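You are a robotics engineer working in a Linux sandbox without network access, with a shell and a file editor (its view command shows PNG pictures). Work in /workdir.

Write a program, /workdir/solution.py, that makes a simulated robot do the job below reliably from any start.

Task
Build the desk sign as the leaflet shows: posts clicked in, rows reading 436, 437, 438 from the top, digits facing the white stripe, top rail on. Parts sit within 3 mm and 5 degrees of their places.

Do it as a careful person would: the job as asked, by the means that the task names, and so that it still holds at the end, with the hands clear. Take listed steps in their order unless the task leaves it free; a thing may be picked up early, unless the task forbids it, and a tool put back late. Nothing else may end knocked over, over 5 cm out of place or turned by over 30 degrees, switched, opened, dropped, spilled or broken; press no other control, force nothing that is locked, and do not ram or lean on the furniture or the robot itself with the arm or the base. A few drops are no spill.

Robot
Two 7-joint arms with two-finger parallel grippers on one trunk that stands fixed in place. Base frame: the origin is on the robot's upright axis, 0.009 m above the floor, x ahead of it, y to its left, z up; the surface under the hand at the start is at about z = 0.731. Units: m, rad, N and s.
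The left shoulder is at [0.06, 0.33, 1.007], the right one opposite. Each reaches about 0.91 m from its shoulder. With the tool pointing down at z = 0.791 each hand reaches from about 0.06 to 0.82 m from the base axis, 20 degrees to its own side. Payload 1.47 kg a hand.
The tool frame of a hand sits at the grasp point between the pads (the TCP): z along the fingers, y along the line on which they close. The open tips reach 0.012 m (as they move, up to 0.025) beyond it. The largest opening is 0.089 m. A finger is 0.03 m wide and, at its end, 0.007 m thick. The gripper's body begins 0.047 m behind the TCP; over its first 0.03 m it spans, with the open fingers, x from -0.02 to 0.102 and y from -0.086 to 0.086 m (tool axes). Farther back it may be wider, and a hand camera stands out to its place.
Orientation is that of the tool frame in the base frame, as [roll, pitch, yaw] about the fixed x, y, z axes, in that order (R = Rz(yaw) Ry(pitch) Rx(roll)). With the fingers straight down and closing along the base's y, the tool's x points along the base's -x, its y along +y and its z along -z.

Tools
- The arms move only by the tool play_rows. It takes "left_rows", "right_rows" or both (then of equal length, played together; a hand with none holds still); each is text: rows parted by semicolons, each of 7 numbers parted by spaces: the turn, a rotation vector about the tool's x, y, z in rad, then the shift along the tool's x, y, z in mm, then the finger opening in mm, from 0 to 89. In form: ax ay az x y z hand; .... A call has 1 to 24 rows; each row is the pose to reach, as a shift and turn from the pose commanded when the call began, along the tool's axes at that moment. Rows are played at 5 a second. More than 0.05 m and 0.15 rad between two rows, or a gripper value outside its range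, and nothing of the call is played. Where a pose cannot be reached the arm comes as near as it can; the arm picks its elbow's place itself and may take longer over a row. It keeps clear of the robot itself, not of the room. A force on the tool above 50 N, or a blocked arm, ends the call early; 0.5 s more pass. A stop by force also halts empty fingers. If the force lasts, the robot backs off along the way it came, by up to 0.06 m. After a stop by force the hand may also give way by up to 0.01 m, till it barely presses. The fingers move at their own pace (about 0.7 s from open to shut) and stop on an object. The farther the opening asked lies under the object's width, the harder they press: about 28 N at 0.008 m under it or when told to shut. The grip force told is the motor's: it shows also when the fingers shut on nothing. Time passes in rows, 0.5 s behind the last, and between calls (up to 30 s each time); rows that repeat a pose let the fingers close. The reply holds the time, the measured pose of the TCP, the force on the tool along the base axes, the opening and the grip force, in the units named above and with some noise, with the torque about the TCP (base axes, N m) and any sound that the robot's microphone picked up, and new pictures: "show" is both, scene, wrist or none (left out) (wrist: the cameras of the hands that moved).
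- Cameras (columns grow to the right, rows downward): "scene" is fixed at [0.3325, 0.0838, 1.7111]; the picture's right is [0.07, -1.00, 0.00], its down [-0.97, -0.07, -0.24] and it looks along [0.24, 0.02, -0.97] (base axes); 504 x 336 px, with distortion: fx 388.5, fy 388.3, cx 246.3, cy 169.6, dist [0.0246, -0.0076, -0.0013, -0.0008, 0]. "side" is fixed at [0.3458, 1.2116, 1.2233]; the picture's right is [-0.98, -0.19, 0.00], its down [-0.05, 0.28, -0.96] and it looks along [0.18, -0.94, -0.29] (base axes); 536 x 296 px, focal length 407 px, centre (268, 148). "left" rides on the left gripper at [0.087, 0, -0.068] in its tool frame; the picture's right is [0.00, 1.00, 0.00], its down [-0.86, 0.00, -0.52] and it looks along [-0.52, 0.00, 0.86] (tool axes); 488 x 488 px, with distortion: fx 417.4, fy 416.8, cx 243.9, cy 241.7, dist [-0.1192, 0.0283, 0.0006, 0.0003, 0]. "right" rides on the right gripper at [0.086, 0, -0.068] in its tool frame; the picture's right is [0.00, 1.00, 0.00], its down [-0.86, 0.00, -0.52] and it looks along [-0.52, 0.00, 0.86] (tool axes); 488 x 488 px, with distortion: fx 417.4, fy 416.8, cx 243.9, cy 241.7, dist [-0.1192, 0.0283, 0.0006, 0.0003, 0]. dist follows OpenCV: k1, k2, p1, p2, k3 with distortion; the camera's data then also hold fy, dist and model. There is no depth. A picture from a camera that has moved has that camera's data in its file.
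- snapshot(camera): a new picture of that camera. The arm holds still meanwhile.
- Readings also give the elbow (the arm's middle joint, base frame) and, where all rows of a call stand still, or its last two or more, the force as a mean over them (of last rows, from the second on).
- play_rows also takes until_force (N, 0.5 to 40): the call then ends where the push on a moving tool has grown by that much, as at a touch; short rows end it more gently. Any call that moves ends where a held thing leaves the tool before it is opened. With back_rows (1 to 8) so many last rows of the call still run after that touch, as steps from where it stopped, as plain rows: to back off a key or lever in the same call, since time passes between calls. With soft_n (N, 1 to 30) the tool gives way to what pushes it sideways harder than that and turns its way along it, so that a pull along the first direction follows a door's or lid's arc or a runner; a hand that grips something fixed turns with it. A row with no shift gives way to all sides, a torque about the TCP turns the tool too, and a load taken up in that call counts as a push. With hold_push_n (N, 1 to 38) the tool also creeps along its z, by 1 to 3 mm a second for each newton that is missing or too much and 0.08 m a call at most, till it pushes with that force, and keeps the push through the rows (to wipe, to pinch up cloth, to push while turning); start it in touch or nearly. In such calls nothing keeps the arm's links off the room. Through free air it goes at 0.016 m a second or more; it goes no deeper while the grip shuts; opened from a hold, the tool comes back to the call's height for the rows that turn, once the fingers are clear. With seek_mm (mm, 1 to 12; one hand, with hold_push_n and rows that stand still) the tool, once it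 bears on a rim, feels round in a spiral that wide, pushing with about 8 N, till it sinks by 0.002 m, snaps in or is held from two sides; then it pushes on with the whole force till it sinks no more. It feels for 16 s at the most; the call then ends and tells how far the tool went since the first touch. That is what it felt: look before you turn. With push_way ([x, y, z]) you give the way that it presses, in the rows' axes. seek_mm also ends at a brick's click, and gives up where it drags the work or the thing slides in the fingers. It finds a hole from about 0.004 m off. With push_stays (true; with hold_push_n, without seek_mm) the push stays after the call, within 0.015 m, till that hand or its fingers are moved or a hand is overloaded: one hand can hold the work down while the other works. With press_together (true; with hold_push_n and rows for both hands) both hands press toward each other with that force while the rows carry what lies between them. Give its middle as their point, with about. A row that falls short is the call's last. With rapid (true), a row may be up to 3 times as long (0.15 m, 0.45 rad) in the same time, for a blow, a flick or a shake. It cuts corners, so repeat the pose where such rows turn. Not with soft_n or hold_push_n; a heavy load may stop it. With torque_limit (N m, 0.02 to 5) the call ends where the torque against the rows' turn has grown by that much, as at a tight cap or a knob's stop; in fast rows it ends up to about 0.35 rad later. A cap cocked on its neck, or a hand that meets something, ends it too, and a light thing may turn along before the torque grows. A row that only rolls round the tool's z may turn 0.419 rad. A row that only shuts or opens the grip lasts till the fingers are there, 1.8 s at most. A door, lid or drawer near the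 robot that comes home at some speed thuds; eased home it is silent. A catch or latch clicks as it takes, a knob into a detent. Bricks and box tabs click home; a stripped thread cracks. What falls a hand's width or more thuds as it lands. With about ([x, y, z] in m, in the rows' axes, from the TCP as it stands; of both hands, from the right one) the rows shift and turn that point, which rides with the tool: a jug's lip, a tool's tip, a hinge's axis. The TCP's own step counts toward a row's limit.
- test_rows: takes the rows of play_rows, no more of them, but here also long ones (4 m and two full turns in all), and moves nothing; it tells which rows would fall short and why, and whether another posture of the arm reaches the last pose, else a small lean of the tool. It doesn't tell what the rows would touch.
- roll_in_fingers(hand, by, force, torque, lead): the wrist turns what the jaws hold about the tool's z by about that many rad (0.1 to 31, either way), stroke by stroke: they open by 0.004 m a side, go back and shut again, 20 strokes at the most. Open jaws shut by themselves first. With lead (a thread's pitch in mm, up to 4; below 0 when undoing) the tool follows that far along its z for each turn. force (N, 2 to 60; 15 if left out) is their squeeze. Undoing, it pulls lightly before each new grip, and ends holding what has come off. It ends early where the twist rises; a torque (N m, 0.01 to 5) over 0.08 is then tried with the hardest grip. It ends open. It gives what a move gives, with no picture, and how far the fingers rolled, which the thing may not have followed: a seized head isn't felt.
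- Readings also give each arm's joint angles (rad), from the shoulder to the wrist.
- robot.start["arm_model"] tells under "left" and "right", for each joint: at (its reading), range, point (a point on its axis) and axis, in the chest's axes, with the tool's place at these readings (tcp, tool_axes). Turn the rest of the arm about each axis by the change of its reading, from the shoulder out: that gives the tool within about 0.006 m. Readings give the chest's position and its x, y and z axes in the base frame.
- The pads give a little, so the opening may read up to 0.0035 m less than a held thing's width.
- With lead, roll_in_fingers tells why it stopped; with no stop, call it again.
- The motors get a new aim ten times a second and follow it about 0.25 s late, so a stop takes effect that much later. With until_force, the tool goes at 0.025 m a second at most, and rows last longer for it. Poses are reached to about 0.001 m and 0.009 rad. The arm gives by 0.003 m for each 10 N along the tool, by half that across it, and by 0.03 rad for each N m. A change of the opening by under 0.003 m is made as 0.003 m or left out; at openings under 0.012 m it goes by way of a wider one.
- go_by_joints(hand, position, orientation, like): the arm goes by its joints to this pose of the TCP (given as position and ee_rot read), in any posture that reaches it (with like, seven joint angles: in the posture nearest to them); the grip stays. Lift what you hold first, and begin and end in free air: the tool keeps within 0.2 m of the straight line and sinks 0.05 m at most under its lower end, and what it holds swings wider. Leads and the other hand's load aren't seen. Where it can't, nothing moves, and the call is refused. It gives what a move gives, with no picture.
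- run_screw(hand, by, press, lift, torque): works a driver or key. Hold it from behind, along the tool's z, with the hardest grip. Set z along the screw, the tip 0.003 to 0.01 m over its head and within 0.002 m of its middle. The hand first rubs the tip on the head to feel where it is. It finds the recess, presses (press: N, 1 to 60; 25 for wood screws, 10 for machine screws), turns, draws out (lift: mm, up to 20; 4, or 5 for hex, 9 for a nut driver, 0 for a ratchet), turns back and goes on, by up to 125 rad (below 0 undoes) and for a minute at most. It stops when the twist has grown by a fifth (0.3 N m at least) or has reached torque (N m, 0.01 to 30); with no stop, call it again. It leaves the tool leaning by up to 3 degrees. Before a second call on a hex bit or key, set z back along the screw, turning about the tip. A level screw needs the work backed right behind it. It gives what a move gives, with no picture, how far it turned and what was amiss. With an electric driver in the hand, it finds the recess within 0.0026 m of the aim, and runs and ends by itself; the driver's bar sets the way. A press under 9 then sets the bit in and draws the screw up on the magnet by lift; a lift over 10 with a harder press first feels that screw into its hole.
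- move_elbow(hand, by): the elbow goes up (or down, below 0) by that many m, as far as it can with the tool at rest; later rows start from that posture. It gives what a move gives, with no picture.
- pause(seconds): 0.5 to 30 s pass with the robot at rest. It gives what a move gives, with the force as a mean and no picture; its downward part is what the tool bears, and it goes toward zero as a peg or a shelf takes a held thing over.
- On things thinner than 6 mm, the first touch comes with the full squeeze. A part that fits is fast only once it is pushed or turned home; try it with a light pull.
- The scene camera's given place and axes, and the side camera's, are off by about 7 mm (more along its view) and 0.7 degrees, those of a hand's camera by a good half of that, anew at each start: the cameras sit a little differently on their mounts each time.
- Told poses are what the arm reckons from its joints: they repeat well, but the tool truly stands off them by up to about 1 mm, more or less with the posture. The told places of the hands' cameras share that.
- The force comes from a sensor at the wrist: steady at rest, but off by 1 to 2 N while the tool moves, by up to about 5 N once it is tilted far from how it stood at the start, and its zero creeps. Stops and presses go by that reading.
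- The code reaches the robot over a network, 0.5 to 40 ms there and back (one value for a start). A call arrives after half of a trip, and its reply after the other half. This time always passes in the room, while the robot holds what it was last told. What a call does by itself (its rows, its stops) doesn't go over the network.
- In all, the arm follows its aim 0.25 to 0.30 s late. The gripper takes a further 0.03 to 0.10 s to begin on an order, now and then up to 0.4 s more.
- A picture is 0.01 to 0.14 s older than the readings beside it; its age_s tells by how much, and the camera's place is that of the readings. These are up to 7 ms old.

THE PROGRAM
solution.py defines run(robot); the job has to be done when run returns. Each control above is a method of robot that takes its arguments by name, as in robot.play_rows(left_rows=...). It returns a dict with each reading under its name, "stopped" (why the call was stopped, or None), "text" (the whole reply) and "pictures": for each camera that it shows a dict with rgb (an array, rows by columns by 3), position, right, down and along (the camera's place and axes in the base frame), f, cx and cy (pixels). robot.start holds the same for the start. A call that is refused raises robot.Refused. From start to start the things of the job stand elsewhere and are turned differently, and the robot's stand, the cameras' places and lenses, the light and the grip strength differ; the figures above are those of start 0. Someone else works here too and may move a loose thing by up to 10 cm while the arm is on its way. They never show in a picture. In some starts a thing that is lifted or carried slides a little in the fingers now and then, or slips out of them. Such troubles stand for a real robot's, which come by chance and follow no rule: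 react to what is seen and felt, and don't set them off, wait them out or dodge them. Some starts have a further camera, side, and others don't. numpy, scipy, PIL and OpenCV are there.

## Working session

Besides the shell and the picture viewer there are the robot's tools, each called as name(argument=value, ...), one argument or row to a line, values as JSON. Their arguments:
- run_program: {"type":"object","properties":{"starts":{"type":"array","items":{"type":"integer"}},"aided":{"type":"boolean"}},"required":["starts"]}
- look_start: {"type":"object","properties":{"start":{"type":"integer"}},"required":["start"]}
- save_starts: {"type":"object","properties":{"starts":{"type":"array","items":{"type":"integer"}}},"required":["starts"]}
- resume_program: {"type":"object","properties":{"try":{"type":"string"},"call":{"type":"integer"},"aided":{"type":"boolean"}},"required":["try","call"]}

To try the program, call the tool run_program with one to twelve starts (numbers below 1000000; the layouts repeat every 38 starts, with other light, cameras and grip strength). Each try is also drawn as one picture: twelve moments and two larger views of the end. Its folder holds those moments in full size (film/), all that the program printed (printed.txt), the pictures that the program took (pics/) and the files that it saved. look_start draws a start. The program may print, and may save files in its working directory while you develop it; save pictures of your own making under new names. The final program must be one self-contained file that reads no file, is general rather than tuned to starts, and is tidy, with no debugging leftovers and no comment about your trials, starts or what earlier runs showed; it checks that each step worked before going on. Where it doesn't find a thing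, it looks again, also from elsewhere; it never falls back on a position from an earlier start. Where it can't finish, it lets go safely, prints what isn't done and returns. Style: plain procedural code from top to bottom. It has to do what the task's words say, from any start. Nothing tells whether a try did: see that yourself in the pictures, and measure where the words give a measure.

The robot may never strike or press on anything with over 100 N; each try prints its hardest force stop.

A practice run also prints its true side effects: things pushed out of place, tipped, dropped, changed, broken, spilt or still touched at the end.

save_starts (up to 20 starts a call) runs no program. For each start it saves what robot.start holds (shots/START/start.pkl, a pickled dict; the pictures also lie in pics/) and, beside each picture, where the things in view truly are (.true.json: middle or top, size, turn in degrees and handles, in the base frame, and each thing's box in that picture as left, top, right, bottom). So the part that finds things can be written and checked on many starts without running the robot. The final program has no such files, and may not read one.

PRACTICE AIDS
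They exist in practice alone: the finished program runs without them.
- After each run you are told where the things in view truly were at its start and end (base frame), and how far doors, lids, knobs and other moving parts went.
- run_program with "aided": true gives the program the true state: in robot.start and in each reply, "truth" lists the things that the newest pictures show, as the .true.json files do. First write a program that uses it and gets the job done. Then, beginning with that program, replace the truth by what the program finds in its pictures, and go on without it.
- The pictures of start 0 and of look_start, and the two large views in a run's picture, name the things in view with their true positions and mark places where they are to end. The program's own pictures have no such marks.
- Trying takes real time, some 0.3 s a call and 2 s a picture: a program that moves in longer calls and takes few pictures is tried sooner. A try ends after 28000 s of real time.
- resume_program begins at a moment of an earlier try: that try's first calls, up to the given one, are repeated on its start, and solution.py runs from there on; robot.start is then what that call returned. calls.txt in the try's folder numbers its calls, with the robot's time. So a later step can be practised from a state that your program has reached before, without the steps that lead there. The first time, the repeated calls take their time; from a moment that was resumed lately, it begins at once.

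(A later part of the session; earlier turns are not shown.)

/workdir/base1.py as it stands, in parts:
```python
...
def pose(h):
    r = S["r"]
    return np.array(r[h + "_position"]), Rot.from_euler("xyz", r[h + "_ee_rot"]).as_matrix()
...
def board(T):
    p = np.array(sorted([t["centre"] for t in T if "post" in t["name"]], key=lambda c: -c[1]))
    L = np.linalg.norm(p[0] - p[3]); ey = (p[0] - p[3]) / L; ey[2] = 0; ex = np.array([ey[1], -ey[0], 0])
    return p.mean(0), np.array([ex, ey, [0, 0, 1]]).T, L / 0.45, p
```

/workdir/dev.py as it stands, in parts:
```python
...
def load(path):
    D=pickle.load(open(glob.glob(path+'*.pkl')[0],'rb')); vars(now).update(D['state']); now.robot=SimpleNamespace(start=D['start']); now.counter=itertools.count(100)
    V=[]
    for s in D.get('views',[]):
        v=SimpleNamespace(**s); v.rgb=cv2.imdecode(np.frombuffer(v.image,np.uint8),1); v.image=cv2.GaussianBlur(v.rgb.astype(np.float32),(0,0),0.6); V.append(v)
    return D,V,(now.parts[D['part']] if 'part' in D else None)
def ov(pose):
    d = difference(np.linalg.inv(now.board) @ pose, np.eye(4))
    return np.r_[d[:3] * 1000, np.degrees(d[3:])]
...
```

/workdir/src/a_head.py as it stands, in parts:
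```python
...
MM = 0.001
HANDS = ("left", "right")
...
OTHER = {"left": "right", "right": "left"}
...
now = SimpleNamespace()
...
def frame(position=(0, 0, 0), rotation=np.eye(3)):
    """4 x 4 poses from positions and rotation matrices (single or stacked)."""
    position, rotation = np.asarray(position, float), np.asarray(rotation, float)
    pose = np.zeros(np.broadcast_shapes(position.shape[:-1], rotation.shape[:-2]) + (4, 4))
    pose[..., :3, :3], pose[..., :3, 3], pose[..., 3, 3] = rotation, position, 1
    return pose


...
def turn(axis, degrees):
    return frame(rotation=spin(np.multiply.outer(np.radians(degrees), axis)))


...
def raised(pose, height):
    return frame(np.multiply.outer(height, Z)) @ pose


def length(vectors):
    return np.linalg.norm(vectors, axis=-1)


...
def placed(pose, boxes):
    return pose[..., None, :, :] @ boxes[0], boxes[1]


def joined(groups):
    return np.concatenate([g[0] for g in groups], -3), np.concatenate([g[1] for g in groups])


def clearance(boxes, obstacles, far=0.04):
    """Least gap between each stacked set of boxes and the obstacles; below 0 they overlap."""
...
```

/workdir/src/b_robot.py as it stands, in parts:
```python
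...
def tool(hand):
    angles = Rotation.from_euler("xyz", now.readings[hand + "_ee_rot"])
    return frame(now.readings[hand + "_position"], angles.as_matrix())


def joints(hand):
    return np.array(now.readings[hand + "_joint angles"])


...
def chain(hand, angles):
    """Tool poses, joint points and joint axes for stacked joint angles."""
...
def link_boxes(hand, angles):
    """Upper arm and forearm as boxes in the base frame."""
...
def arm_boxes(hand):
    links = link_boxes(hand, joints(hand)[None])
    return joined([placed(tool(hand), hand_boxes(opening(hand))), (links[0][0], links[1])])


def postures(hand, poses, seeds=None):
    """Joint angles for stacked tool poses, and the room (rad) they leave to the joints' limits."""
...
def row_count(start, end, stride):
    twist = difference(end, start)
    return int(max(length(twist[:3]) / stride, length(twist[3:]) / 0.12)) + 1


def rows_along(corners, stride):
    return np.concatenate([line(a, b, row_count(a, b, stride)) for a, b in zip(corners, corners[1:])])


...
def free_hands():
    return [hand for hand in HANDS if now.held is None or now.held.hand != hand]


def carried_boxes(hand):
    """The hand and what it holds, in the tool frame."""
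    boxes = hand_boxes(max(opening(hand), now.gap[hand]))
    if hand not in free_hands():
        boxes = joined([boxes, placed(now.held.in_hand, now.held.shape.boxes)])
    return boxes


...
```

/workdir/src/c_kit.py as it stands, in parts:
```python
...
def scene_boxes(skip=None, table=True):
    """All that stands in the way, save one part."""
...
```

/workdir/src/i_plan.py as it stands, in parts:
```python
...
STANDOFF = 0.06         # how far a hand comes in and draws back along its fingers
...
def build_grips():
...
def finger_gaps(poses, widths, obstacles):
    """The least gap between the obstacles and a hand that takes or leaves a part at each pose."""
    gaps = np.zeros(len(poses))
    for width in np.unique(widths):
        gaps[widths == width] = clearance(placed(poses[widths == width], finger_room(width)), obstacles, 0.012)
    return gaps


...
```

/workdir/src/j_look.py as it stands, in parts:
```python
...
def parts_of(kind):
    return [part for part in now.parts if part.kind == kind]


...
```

```bash
cd /workdir; for s in 38 12 22 17; do echo == $s; grep -n "no route" runs/015_start$s/log.txt | cut -c1-200 | head -12; done; ls runs/015_start0; cat > t10.py <<'EOF'
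exec(open('dev.py').read())
D,V,_=load(sys.argv[1])
hand,goal,posture=D['hand'],D['goal'],D['posture']
for h in HANDS: print(h,ov(tool(h)),joints(h))
print('goal',ov(goal),posture)
start, boxes = tool(hand), carried_boxes(hand)
scene,other=scene_boxes(now.held), arm_boxes(OTHER[hand])
ends, obstacles = np.array([start, goal]), joined([scene,other])
print('ends',clearance(placed(ends, boxes), scene),clearance(placed(ends, boxes), other),'links',clearance(link_boxes(hand,np.array([joints(hand),posture])),scene),clearance(link_boxes(hand,np.array([joints(hand),posture])),other))
margins = np.minimum(0.01, clearance(placed(ends, boxes), obstacles) - 0.002)
count = max(row_count(start, goal, 0.035), int(np.abs(posture - joints(hand)).max() / 0.11) + 1)
share = np.linspace(0, 1, count + 1)[:, None]
seeds = joints(hand) + share * (posture - joints(hand))
middle = chain(hand, seeds)[0][:, :3, :3]
middle[[0, -1]] = ends[:, :3, :3]
low = ends[:, 2, 3].min() + 0.08 * (hand in free_hands() and length((start - goal)[:2, 3]) > 0.15)
for rise, back in itertools.product((0, 0.05, 0.12, 0.2), (0, 0.06, 0.14)):
        first, last = raised(ends, np.maximum(0, low + rise - ends[:, 2, 3]))
        bow = back * np.minimum(1, 4 * np.minimum(share, 1 - share)) * X
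        across = frame(first[:3, 3] + share * (last - first)[:3, 3] - bow, middle)
        dense = rows_along([start, *across, goal], 0.012)
        gaps = clearance(placed(dense, boxes), obstacles)
        angles, room = postures(hand, across, seeds)
        lk=clearance(link_boxes(hand, angles), obstacles)
        print(rise,back,'gap %.1f at %d/%d'%(gaps.min()*1000,gaps.argmin(),len(gaps)),'room %.2f at %d/%d'%(room.min(),room.argmin(),len(room)),'links %.3f at %d'%(lk.min(),lk.argmin()))
EOF
for s in 38 12 22 17; do echo == $s; python t10.py runs/015_start$s/$(ls runs/015_start$s | grep route | tail -1 | cut -c1-4); done
```

```text
== 38
46: 231.8 c111    no route right [-102.1   40.6  117.9   34.   144.6   39.4] d008
118: 408.4 c223    no route right [-140.1  -24.5  225.3   15.2  150.5   44.5] d021
126: 429.2 c236    no route right [-334.  -536.   329.4   86.1  158.    -0. ] d025
129: 429.2 c236    no route right [-334.  -536.   329.4   86.1  158.    -0. ] d026
132: 429.2 c236    no route right [-334.  -536.   329.4   86.1  158.    -0. ] d027
135: 429.2 c236    no route right [-334.  -536.   329.4   86.1  158.    -0. ] d028
138: 429.2 c236    no route right [-334.  -536.   329.4   86.1  158.    -0. ] d029
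141: 429.2 c236    no route right [-334.  -536.   329.4   86.1  158.    -0. ] d030
144: 429.2 c236    no route right [-334.  -536.   329.4   86.1  158.    -0. ] d031
147: 429.2 c236    no route right [-334.  -536.   329.4   86.1  158.    -0. ] d032
150: 429.2 c236    no route right [-334.  -536.   329.4   86.1  158.    -0. ] d033
== 12
41: 219.0 c100    no route right [-112.3   94.1  111.1  -64.8  126.5  -53.2] d008
42: 219.0 c100    no route right [-116.7   73.1  106.2  -27.2  136.8  -16.3] d009
43: 219.0 c100    no route right [-120.5   84.1  100.2  -42.7  129.6  -36. ] d010
90: 366.1 c181    no route left [-136.6   -9.1  156.6    9.2  152.1  -26.8] d019
91: 366.1 c181    no route left [-114.1  -50.8  107.7   -8.7  140.5  -23.2] d020
117: 432.4 c221    no route right [-150.4    4.   233.8   26.6  147.    41.4] d025
125: 453.9 c234    no route right [-393.3 -439.6  325.6   98.2  150.7    0.1] d029
128: 453.9 c234    no route right [-393.3 -439.6  325.6   98.2  150.7    0.1] d030
131: 453.9 c234    no route right [-393.3 -439.6  325.6   98.2  150.7    0.1] d031
134: 453.9 c234    no route right [-393.3 -439.6  325.6   98.2  150.7    0.1] d032
137: 453.9 c234    no route right [-393.3 -439.6  325.6   98.2  150.7    0.1] d033
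140: 453.9 c234    no route right [-393.3 -439.6  325.6   98.2  150.7    0.1] d034
== 22
46: 234.8 c111    no route right [-104.3   51.2  118.2   37.9  143.    38.4] d008
153: 434.5 c256    no route right [-372.6 -491.7  327.9  -90.4 -155.7    0. ] d022
156: 434.5 c256    no route right [-372.6 -491.7  327.9  -90.4 -155.7    0. ] d023
159: 434.5 c256    no route right [-372.6 -491.7  327.9  -90.4 -155.7    0. ] d024
162: 434.5 c256    no route right [-372.6 -491.7  327.9  -90.4 -155.7    0. ] d025
165: 434.5 c256    no route right [-372.6 -491.7  327.9  -90.4 -155.7    0. ] d026
168: 434.5 c256    no route right [-372.6 -491.7  327.9  -90.4 -155.7    0. ] d027
171: 434.5 c256    no route right [-372.6 -491.7  327.9  -90.4 -155.7    0. ] d028
174: 434.5 c256    no route right [-372.6 -491.7  327.9  -90.4 -155.7    0. ] d029
177: 434.5 c256    no route right [-372.6 -491.7  327.9  -90.4 -155.7    0. ] d030
180: 434.5 c256  no route left [-368.4  348.3  327.8   89.6 -156.1   -0. ] d031
181: 434.5 c256  no route left [-368.4  348.3  327.8   89.6 -156.1   -0. ] d032
== 17
42: 200.2 c94    no route right [-386.4 -391.7  329.8   93.6  153.7   -0.1] d008
45: 200.2 c94    no route right [-386.4 -391.7  329.8   93.6  153.7   -0.1] d009
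48: 200.2 c94    no route right [-386.4 -391.7  329.8   93.6  153.7   -0.1] d010
51: 200.2 c94    no route right [-386.4 -391.7  329.8   93.6  153.7   -0.1] d011
54: 200.2 c94    no route right [-386.4 -391.7  329.8   93.6  153.7   -0.1] d012
57: 200.2 c94    no route right [-386.4 -391.7  329.8   93.6  153.7   -0.1] d013
60: 200.2 c94    no route right [-386.4 -391.7  329.8   93.6  153.7   -0.1] d014
63: 200.2 c94    no route right [-386.4 -391.7  329.8   93.6  153.7   -0.1] d015
66: 200.2 c94    no route right [-386.4 -391.7  329.8   93.6  153.7   -0.1] d016
calls.txt
d001_crash.pkl
film
film.png
log.txt
pics
printed.txt
solution.py
== 38
left [ -0.06  47.99 170.21 127.33 127.11   0.1 ] [ 0.91  0.8  -0.97  1.31  0.65  1.36  1.48]
right [-104.04  -14.09  176.79   11.43  140.77   47.85] [ 0.61  0.33  0.02  2.14 -0.4  -0.17 -1.87]
goal [-334.02 -535.98  329.42   86.14  158.03   -0.  ] [ 0.46 -0.89 -0.46  2.29 -0.36  1.68 -1.98]
ends [0.04 0.04] [0.03 0.04] links [0.04 0.04] [0.04 0.04]
0 0 gap -10.2 at 7/59 room 0.53 at 0/18 links 0.040 at 0
0 0.06 gap -9.8 at 7/63 room 0.53 at 0/18 links 0.040 at 0
0 0.14 gap -9.9 at 8/68 room 0.51 at 9/18 links 0.040 at 0
0.05 0 gap -49.3 at 10/63 room 0.65 at 0/18 links 0.040 at 0
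0.05 0.06 gap -49.3 at 10/67 room 0.65 at 11/18 links 0.040 at 0
0.05 0.14 gap -49.3 at 10/72 room 0.58 at 10/18 links 0.040 at 0
0.12 0 gap -50.0 at 15/72 room 0.75 at 0/18 links 0.040 at 0
0.12 0.06 gap -50.0 at 15/76 room 0.75 at 0/18 links 0.040 at 0
0.12 0.14 gap -50.0 at 15/81 room 0.75 at 0/18 links 0.040 at 0
0.2 0 gap -50.0 at 15/86 room 0.78 at 0/18 links 0.040 at 0
0.2 0.06 gap -50.0 at 15/90 room 0.78 at 0/18 links 0.040 at 0
0.2 0.14 gap -50.0 at 15/95 room 0.78 at 0/18 links 0.040 at 0
== 12
left [  -0.87   51.91  179.28 -126.42 -127.58   -0.66] [ 0.92  0.67 -0.81  1.35  0.47  1.33  1.79]
right [-113.7    21.79  191.34    5.16  140.54   23.92] [ 0.83  0.17 -0.17  2.16 -0.61  0.12 -1.92]
goal [-393.35 -439.58  325.59   98.23  150.72    0.11] [ 0.46 -0.89 -0.46  2.27 -0.35  1.7  -1.98]
ends [0.04 0.04] [0.03 0.04] links [0.04 0.04] [0.04 0.04]
0 0 gap -12.7 at 6/56 room 0.75 at 10/17 links 0.040 at 0
0 0.06 gap -12.7 at 6/60 room 0.66 at 10/17 links 0.040 at 0
0 0.14 gap -12.7 at 6/68 room 0.59 at 9/17 links 0.040 at 0
0.05 0 gap -47.3 at 10/60 room 0.80 at 11/17 links 0.040 at 0
0.05 0.06 gap -47.3 at 10/64 room 0.71 at 11/17 links 0.040 at 0
0.05 0.14 gap -47.3 at 10/72 room 0.65 at 11/17 links 0.040 at 0
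0.12 0 gap -61.5 at 12/71 room 0.76 at 0/17 links 0.040 at 0
0.12 0.06 gap -61.5 at 12/75 room 0.76 at 0/17 links 0.040 at 0
0.12 0.14 gap -61.5 at 12/83 room 0.76 at 0/17 links 0.040 at 0
0.2 0 gap -61.6 at 12/85 room 0.69 at 0/17 links 0.040 at 0
0.2 0.06 gap -61.6 at 12/89 room 0.69 at 0/17 links 0.040 at 0
0.2 0.14 gap -61.6 at 12/97 room 0.69 at 0/17 links 0.040 at 0
== 22
left [-110.61  -61.8   117.06  -18.1   147.71  -19.5 ] [ 1.12  0.31 -0.55  2.22 -0.11  0.09 -2.15]
right [ -6.71 -69.89 233.63  41.47 158.23  -6.3 ] [ 1.04  0.87 -0.9   0.99  0.42  1.33 -2.28]
goal [-372.56 -491.69  327.88  -90.38 -155.65    0.02] [ 0.46 -0.89 -0.46  2.29 -0.36  1.69 -1.98]
ends [0.04 0.04] [0.01 0.04] links [0.04 0.04] [-0.    0.04]
0 0 gap 13.3 at 0/59 room -1.00 at 0/18 links 0.040 at 0
0 0.06 gap 2.2 at 17/63 room -1.00 at 0/18 links 0.040 at 0
0 0.14 gap -17.8 at 16/68 room -1.00 at 0/18 links 0.040 at 0
0.05 0 gap 13.5 at 0/65 room -1.00 at 0/18 links 0.040 at 0
0.05 0.06 gap 13.5 at 0/69 room -1.00 at 0/18 links 0.040 at 0
0.05 0.14 gap 1.9 at 22/74 room -1.00 at 0/18 links 0.040 at 0
0.12 0 gap 13.5 at 0/77 room -1.00 at 0/18 links -0.133 at 1
0.12 0.06 gap 13.5 at 0/81 room -1.00 at 0/18 links -0.130 at 1
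0.12 0.14 gap 13.5 at 0/86 room -1.00 at 0/18 links 0.022 at 0
0.2 0 gap 13.4 at 0/91 room -1.00 at 0/18 links 0.040 at 0
0.2 0.06 gap 13.4 at 0/95 room -1.00 at 0/18 links 0.040 at 0
0.2 0.14 gap 13.4 at 0/100 room -1.00 at 0/18 links 0.040 at 0
== 17
left [  1.19  26.83 209.98  86.32 149.82  -5.34] [0.45 0.7  0.02 1.04 0.05 1.28 2.59]
right [-101.23   14.27  124.23  -34.98  145.4   -15.37] [ 0.82  0.31 -0.19  2.01 -0.68  0.5  -2.46]
goal [-386.45 -391.66  329.77   93.59  153.73   -0.11] [ 0.47 -0.89 -0.46  2.25 -0.35  1.71 -1.98]
ends [0.04 0.04] [0.01 0.04] links [0.04 0.04] [0.04 0.04]
0 0 gap -2.4 at 6/56 room 0.40 at 0/17 links 0.040 at 0
0 0.06 gap -2.4 at 6/60 room 0.40 at 0/17 links 0.040 at 0
0 0.14 gap -2.4 at 6/64 room 0.40 at 0/17 links 0.040 at 0
0.05 0 gap -12.9 at 10/60 room 0.34 at 0/17 links 0.040 at 0
0.05 0.06 gap -12.9 at 10/64 room 0.34 at 0/17 links 0.040 at 0
0.05 0.14 gap -12.9 at 10/68 room 0.34 at 0/17 links 0.040 at 0
0.12 0 gap -25.5 at 16/66 room 0.26 at 0/17 links 0.040 at 0
0.12 0.06 gap -25.5 at 16/70 room 0.26 at 0/17 links 0.040 at 0
0.12 0.14 gap -25.5 at 16/74 room 0.26 at 0/17 links 0.040 at 0
0.2 0 gap -34.9 at 23/79 room 0.16 at 0/17 links 0.040 at 0
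0.2 0.06 gap -34.9 at 23/83 room 0.16 at 0/17 links 0.040 at 0
0.2 0.14 gap -34.9 at 23/87 room 0.16 at 0/17 links 0.040 at 0
```

```bash
cd /workdir && grep -v "    step" runs/015_start8/log.txt | cut -c1-260 | head -32; echo; sed -n '/post 4/,$p' runs/015_start22/log.txt | cut -c1-220 | head -52
```

```text
   3.8 c2  >survey 
   3.8 c2   >sight_board 
  28.2 c17   <calibrate [86. 93.] cpu 0.1
 140.0 c53   <calibrate [86. 92. 88. 92. 91. 95. 93. 92.] cpu 0.2
 140.0 c53   <calibrate [86. 92. 88. 92. 92. 95. 93. 92. 93. 84. 92. 92.] cpu 0.3
 140.0 c53  <survey d001 board [696.   -4.8 780.1] scale 0.981 mounts [array([ 2.6,  0.4, -1.6, -7.1,  2.9,  0.1]), array([-2. , -3. , -4.3,  5.5,  1.1,  3.3])] digits ['2', '4', '3', '3', '8', '3', '6', '4', '5', '7', '4'] leaflet [array([130.6,  23. , -30.4,
 140.0 c53  >find rail
 140.0 c53   >search d002
 140.0 c53   <search [(114, 0.97, array([  64.,  -10.,  -24.,    1.,   -0., -178.])), (114, 0.97, array([ 64., -10., -24., 180.,   3.,   1.])), (114, 0.97, array([  64.,  -10.,  -24.,    1.,   -0., -178.]))] cpu 5.5
 162.4 c59   >search d003
 162.4 c59   <search [(104, 0.99, array([  64.,  -10.,  -24., -180.,   -3.,    0.])), (104, 0.99, array([  64.,  -10.,  -24., -180.,   -3.,    0.])), (18, 0.48, array([ 66.,  -7., -19., 158.,   3., -84.]))] cpu 1.3
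 162.4 c59  <find [  63.9   -9.7  -23.9 -179.9   -3.2    0.2] known False est-true [-0.8  0.5 -0.8] tilt 0 cpu 7.5
 162.4 c59  <rank_grasps [] cpu 1.0
 162.4 c59  >install ==== the rail, out of the way
 162.4 c59    <rank_grasps [] cpu 0.8
 162.4 c59    !bring no hand can get at it
 162.4 c59   >find rail
 173.0 c63    >search d004
 173.0 c63    <search [(102, 0.98, array([ 64., -10., -24.,   0.,  -0.,   2.])), (102, 0.98, array([  64.,  -10.,  -24.,    0.,    0., -178.])), (102, 0.98, array([  64.,  -10.,  -24.,    0.,    0., -178.]))] cpu 2.7
 191.8 c69    >search d005
 191.8 c69    <search [(104, 0.99, array([  64.,  -10.,  -24.,    3., -180.,   -0.])), (104, 0.99, array([  64.,  -10.,  -24.,    3., -180.,   -0.])), (28, 0.56, array([ 66., -10., -19.,  -1.,  56.,   2.]))] cpu 1.3
 191.8 c69   <find [  63.9   -9.7  -23.9    3.2 -179.9   -0.1] known False est-true [-0.7  0.7 -0.9] tilt 0 cpu 5.2
 191.8 c69    <rank_grasps [] cpu 0.8
 191.8 c69    !bring no hand can get at it
 191.8 c69   >find rail
 200.6 c73    >search d006
 200.6 c73    <search [(102, 0.98, array([ 64., -10., -24.,  -3., 180.,   0.])), (95, 0.88, array([ 65., -10., -24.,  -3., 167.,   0.])), (30, 0.51, array([ 64., -10., -18.,  -1.,  75.,   2.]))] cpu 2.4
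 218.2 c79    >search d007
 218.2 c79    <search [(104, 0.99, array([ 64., -10., -24.,  -0.,   0.,   2.])), (104, 0.99, array([ 64., -10., -24.,  -0.,   0.,   2.])), (20, 0.5, array([  66.,  -10.,  -19.,    2., -125.,    1.]))] cpu 1.2
 218.2 c79   <find [ 63.9  -9.7 -23.9  -0.    0.1   2. ] known False est-true [-0.8  0.7 -0.9] tilt 0 cpu 4.8
 218.2 c79    <rank_grasps [] cpu 0.8
 218.2 c79    !bring no hand can get at it

 346.6 c183  >install ==== post 4
 346.6 c183    <rank_grasps [(1.3, 'right', array([  0.,  -4., 105.]), [0.0, 0.26, -0.97], [0.0, 0.97, 0.26])] cpu 0.4
 363.4 c189    >close_in right look [87.4] [  17.8 -227.2   -7.6    0.     0.     0.4] est-true [ 0.1  1.7 -0.8] tilt 0
 368.2 c191     <slide_to True left [-0.8 -0.3 -0.1 -4.3 -0.9  2.2] F [-1.   1.2  0.5] cpu 0.0
 369.2 c192    <close_in width 16.4 of 16.1 cpu 0.0
 379.0 c198    <measure d017 moved [-0.7  0.3 -0.6  0.1 -0.  -0.1] at [  0.2 -75.9  41.7  -0.1  -0.    0.3] fits [(111, 0.87, 0.85), (13, 0.41, 0.84), (15, 0.43, 0.84)] est-true [-0.2  0.9  0.5] tilt 0 cpu 0.8
 381.8 c201    <measure d018 moved [ 0.2 -0.  -0.1  0.1  0.  -0.2] at [  0.2 -75.4  18.8  -0.1   0.    0. ] fits [(102, 0.83, 0.85), (24, 0.47, 0.84), (13, 0.42, 0.84)] est-true [-0.2  1.3  0.5] tilt 0 cpu 0.8
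 385.4 c202    <slide_to True left [-0.3 -0.3 -3.4 -2.   0.  -1. ] F [-1.7  0.8  4.5] cpu 0.0
 390.0 c206   <seen_in_place d019 True [  0.4 -75.5   1.4  -0.   -0.1   0.4] [88.3] est-true [-0.1  1.1  0.2] tilt 0 cpu 0.5
 390.0 c206    >press 
 396.3 c209     step right [ -4.3 -72.3 182. ] [3.8 3.  9.7]
 398.2 c211      reply ['stopped in row 3 (right hand): the force on the tool changed by as much as was asked (hand on the other arm); '] [ 0.  -1.3  1.3] [-1.1  0.6  0.4]
 398.2 c211     <slide_to False left [  0.2  -2.4 -29.9  -5.6 -13.4  -1.7] F [-1.1  0.6  0.4] cpu 0.0
 399.0 c212     step right [ -6.2 -73.8 178.9] [1.1 1.5 2.4]
 399.8 c213     step right [ -6.4 -72.7 177. ] [1.5 1.3 3.9]
 400.6 c214     step right [ -6.8 -72.8 174.6] [1.8 1.2 5.4]
 401.3 c215     step right [ -6.5 -72.6 172.4] [2.8 1.8 5.9]
 402.1 c216     step right [ -6.3 -72.9 169.9] [1.9 2.  6.2]
 402.9 c217     step right [ -6.4 -73.  167.8] [2.6 2.4 7.4]
 403.7 c218     step right [ -6.1 -72.5 165.9] [3.3 1.9 7.9]
 404.4 c219     step right [ -5.  -72.5 163.3] [3.8 2.  8.5]
 405.2 c220     step right [ -5.7 -72.4 160.9] [4.1 2.1 9.2]
 406.0 c221     step right [ -5.9 -72.3 158.6] [ 4.7  2.1 10. ]
 406.8 c222     step right [ -5.6 -72.4 156.6] [ 5.   2.3 11.2]
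 407.6 c223     step right [ -4.9 -72.3 156.3] [ 4.7  2.3 13.8]
 408.3 c224     step right [ -4.9 -72.  156.1] [ 5.   2.2 17. ]
 409.1 c225     step right [ -4.1 -72.  156.2] [ 4.5  2.5 20.3]
 409.9 c226     step right [ -4.5 -72.1 156.1] [ 5.2  2.9 23.5]
 410.7 c227     step right [ -4.3 -71.9 156. ] [ 5.3  2.9 26.8]
 411.4 c228     step right [ -4.4 -72.  155.9] [ 5.6  2.7 30. ]
 412.2 c229     step right [ -4.9 -72.2 155.6] [ 6.4  3.  33.7]
 414.2 c230    <press clicked False cpu 0.2
 414.2 c232    <seen_in_place d020 True [  0.2 -75.9   1.4  -0.1  -0.4   0.1] [88.5] est-true [-0.5  0.8  0.2] tilt 0 cpu 0.5
 414.2 c232    !settle it has not gone home
 414.2 c232    >press 
 417.2 c234     step right [ -5.9 -72.  176.3] [1.3 1.1 3.3]
 419.3 c236      reply ['stopped in row 4 (right hand): the force on the tool changed by as much as was asked (hand on the other arm); '] [-1.3 -2.   0.2] [0.6 0.6 1. ]
 419.3 c236     <slide_to False left [ -0.2  -0.5 -23.2  -2.1  -5.1  -2. ] F [0.6 0.6 1. ] cpu 0.0
 420.1 c237     step right [ -5.8 -72.3 173.7] [1.5 1.3 3.5]
 420.9 c238     step right [ -5.9 -72.1 171.5] [1.6 1.3 4.9]
 421.6 c239     step right [ -5.1 -71.8 169.6] [2.  0.8 5.4]
 422.4 c240     step right [ -5.3 -72.6 167.1] [2.  2.1 5.9]
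 423.2 c241     step right [ -5.2 -72.6 164.6] [2.4 2.  7.2]
 424.0 c242     step right [ -5.3 -72.  162.5] [3.7 1.8 7.9]
 424.8 c243     step right [ -5.2 -71.9 160.5] [3.4 1.9 8.5]
 425.6 c244     step right [ -4.9 -72.  157.9] [4.3 2.5 9. ]
 426.3 c245     step right [ -4.1 -71.6 156.8] [ 3.8  2.  11.7]
 427.1 c246     step right [ -4.1 -71.7 156.7] [ 4.   2.2 14.8]
 427.9 c247     step right [ -4.4 -72.1 156.6] [ 4.4  2.5 18. ]
 428.7 c248     step right [ -3.9 -71.8 156.5] [ 4.4  2.5 21.5]
 429.4 c249     step right [ -3.9 -71.4 156.5] [ 5.   2.3 24.2]
 430.2 c250     step right [ -3.5 -71.8 156.3] [ 4.9  2.8 28.2]
```

View /workdir/runs/015_start8/film.png

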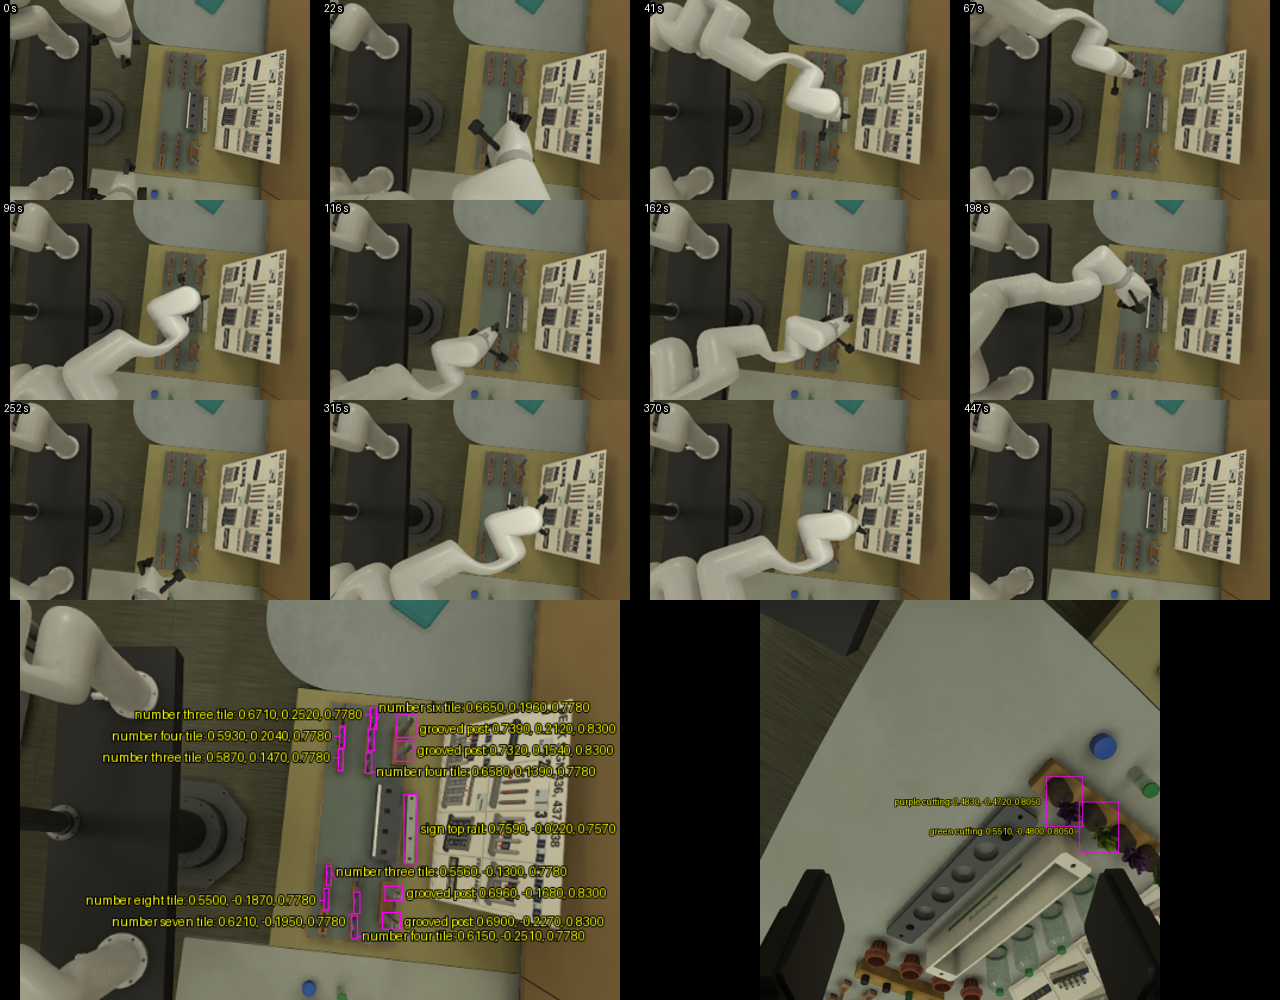

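```bash
cd /workdir && cat > t11.py <<'EOF'
exec(open('dev.py').read())
D,V,rail=load('runs/015_start8/d004'); build_grips()
rail.pose=now.board@frame(np.array([63.9,-9.7,-23.9])*MM)@turn(Z,2)
print([ov(l.pose) for l in parts_of('leaflet')], now.table, now.board[:3,3])
g=now.grips['rail']; poses=rail.pose@g.poses
tilt=np.degrees(np.arccos(-poses[:,2,2])); k=np.nonzero((tilt<70)&(g.widths>0.02))[0]
obs=scene_boxes(rail)
gaps=finger_gaps(poses[k],g.widths[k],obs)
r={h:postures(h,poses[k])[1] for h in HANDS}
r2={h:np.minimum(postures(h,poses[k]@frame(-STANDOFF*Z))[1],postures(h,raised(poses[k],0.06))[1]) for h in HANDS}
for i,j in enumerate(k):
    if gaps[i]>-0.002 and abs(g.poses[j][1,3])<0.04: print(ov(poses[j])[:3],poses[j][:3,2].round(2),poses[j][:3,0].round(1),'gap %.1f'%(gaps[i]*1000),[round(r[h][i],2) for h in HANDS],[round(r2[h][i],2) for h in HANDS])
EOF
python t11.py; cat t8.py | head -40
```

```text
[array([131.32,  22.9 , -30.37,   0.43,  29.99,  -1.64])] 0.748737174037851 [ 0.7  -0.    0.78]
[ 64.55 -28.27  -1.71] [-0.02 -0.26 -0.97] [ 0.1  1.  -0.3] gap -1.2 [np.float64(-1.0), np.float64(-1.0)] [np.float64(-1.0), np.float64(-1.0)]
[ 64.76 -34.21  -0.93] [-0.  0. -1.] [0.1 1.  0. ] gap -1.2 [np.float64(-1.0), np.float64(-1.0)] [np.float64(-1.0), np.float64(-1.0)]
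[ 64.96 -40.15  -1.71] [ 0.02  0.26 -0.97] [0.1 1.  0.3] gap -1.1 [np.float64(-1.0), np.float64(-1.0)] [np.float64(-1.0), np.float64(-1.0)]
[ 64.55 -28.27  -1.71] [-0.02 -0.26 -0.97] [-0.1 -1.   0.3] gap -1.2 [np.float64(-1.0), np.float64(-1.0)] [np.float64(-1.0), np.float64(-1.0)]
[ 64.76 -34.21  -0.93] [-0.  0. -1.] [-0.1 -1.  -0. ] gap -1.2 [np.float64(-1.0), np.float64(-1.0)] [np.float64(-1.0), np.float64(-1.0)]
[ 64.96 -40.15  -1.71] [ 0.02  0.26 -0.97] [-0.1 -1.  -0.3] gap -1.1 [np.float64(-1.0), np.float64(-1.0)] [np.float64(-1.0), np.float64(-1.0)]
[ 64.76 -34.21  -4.93] [-0.  0. -1.] [0.1 1.  0. ] gap -2.0 [np.float64(-1.0), np.float64(-1.0)] [np.float64(-1.0), np.float64(-1.0)]
[ 64.76 -34.21  -4.93] [-0.  0. -1.] [-0.1 -1.  -0. ] gap -2.0 [np.float64(-1.0), np.float64(-1.0)] [np.float64(-1.0), np.float64(-1.0)]
[ 64.11 -15.64  -1.71] [ 0.02  0.26 -0.97] [0.1 1.  0.3] gap -2.0 [np.float64(-1.0), np.float64(-1.0)] [np.float64(-1.0), np.float64(-1.0)]
[ 64.11 -15.64  -1.71] [ 0.02  0.26 -0.97] [-0.1 -1.  -0.3] gap -2.0 [np.float64(-1.0), np.float64(-1.0)] [np.float64(-1.0), np.float64(-1.0)]
exec(open('dev.py').read())
for d in sys.argv[1:]:
    D,W=prep(d); plan=make_plan(); rail=plan[-1][0]; print({k:len(g.poses) for k,g in now.grips.items()})
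    res=search(rail,W); print([(round(float(a)),round(float(b),2),np.round(p[:3,3]*1000,1)) for a,b,p in res[:3]],[x['centre'] for x in D['truth'] if 'rail' in x['name']])
    rail.pose=res[0][2]
    for part,name in plan:
        t=time.time(); o=rank_grasps(part,picking_costs(part))
        print(name,ov(part.pose)[:2].round(),len(o),[(round(float(c), 1), h, (g[:3, 3] * 1000).round(), g[:3, 2].round(2).tolist(), g[:3, 0].round(2).tolist()) for c, h, g, w in o[:1]],round(time.time()-t,1))
        part.pose,part.seated=place(part),True
```

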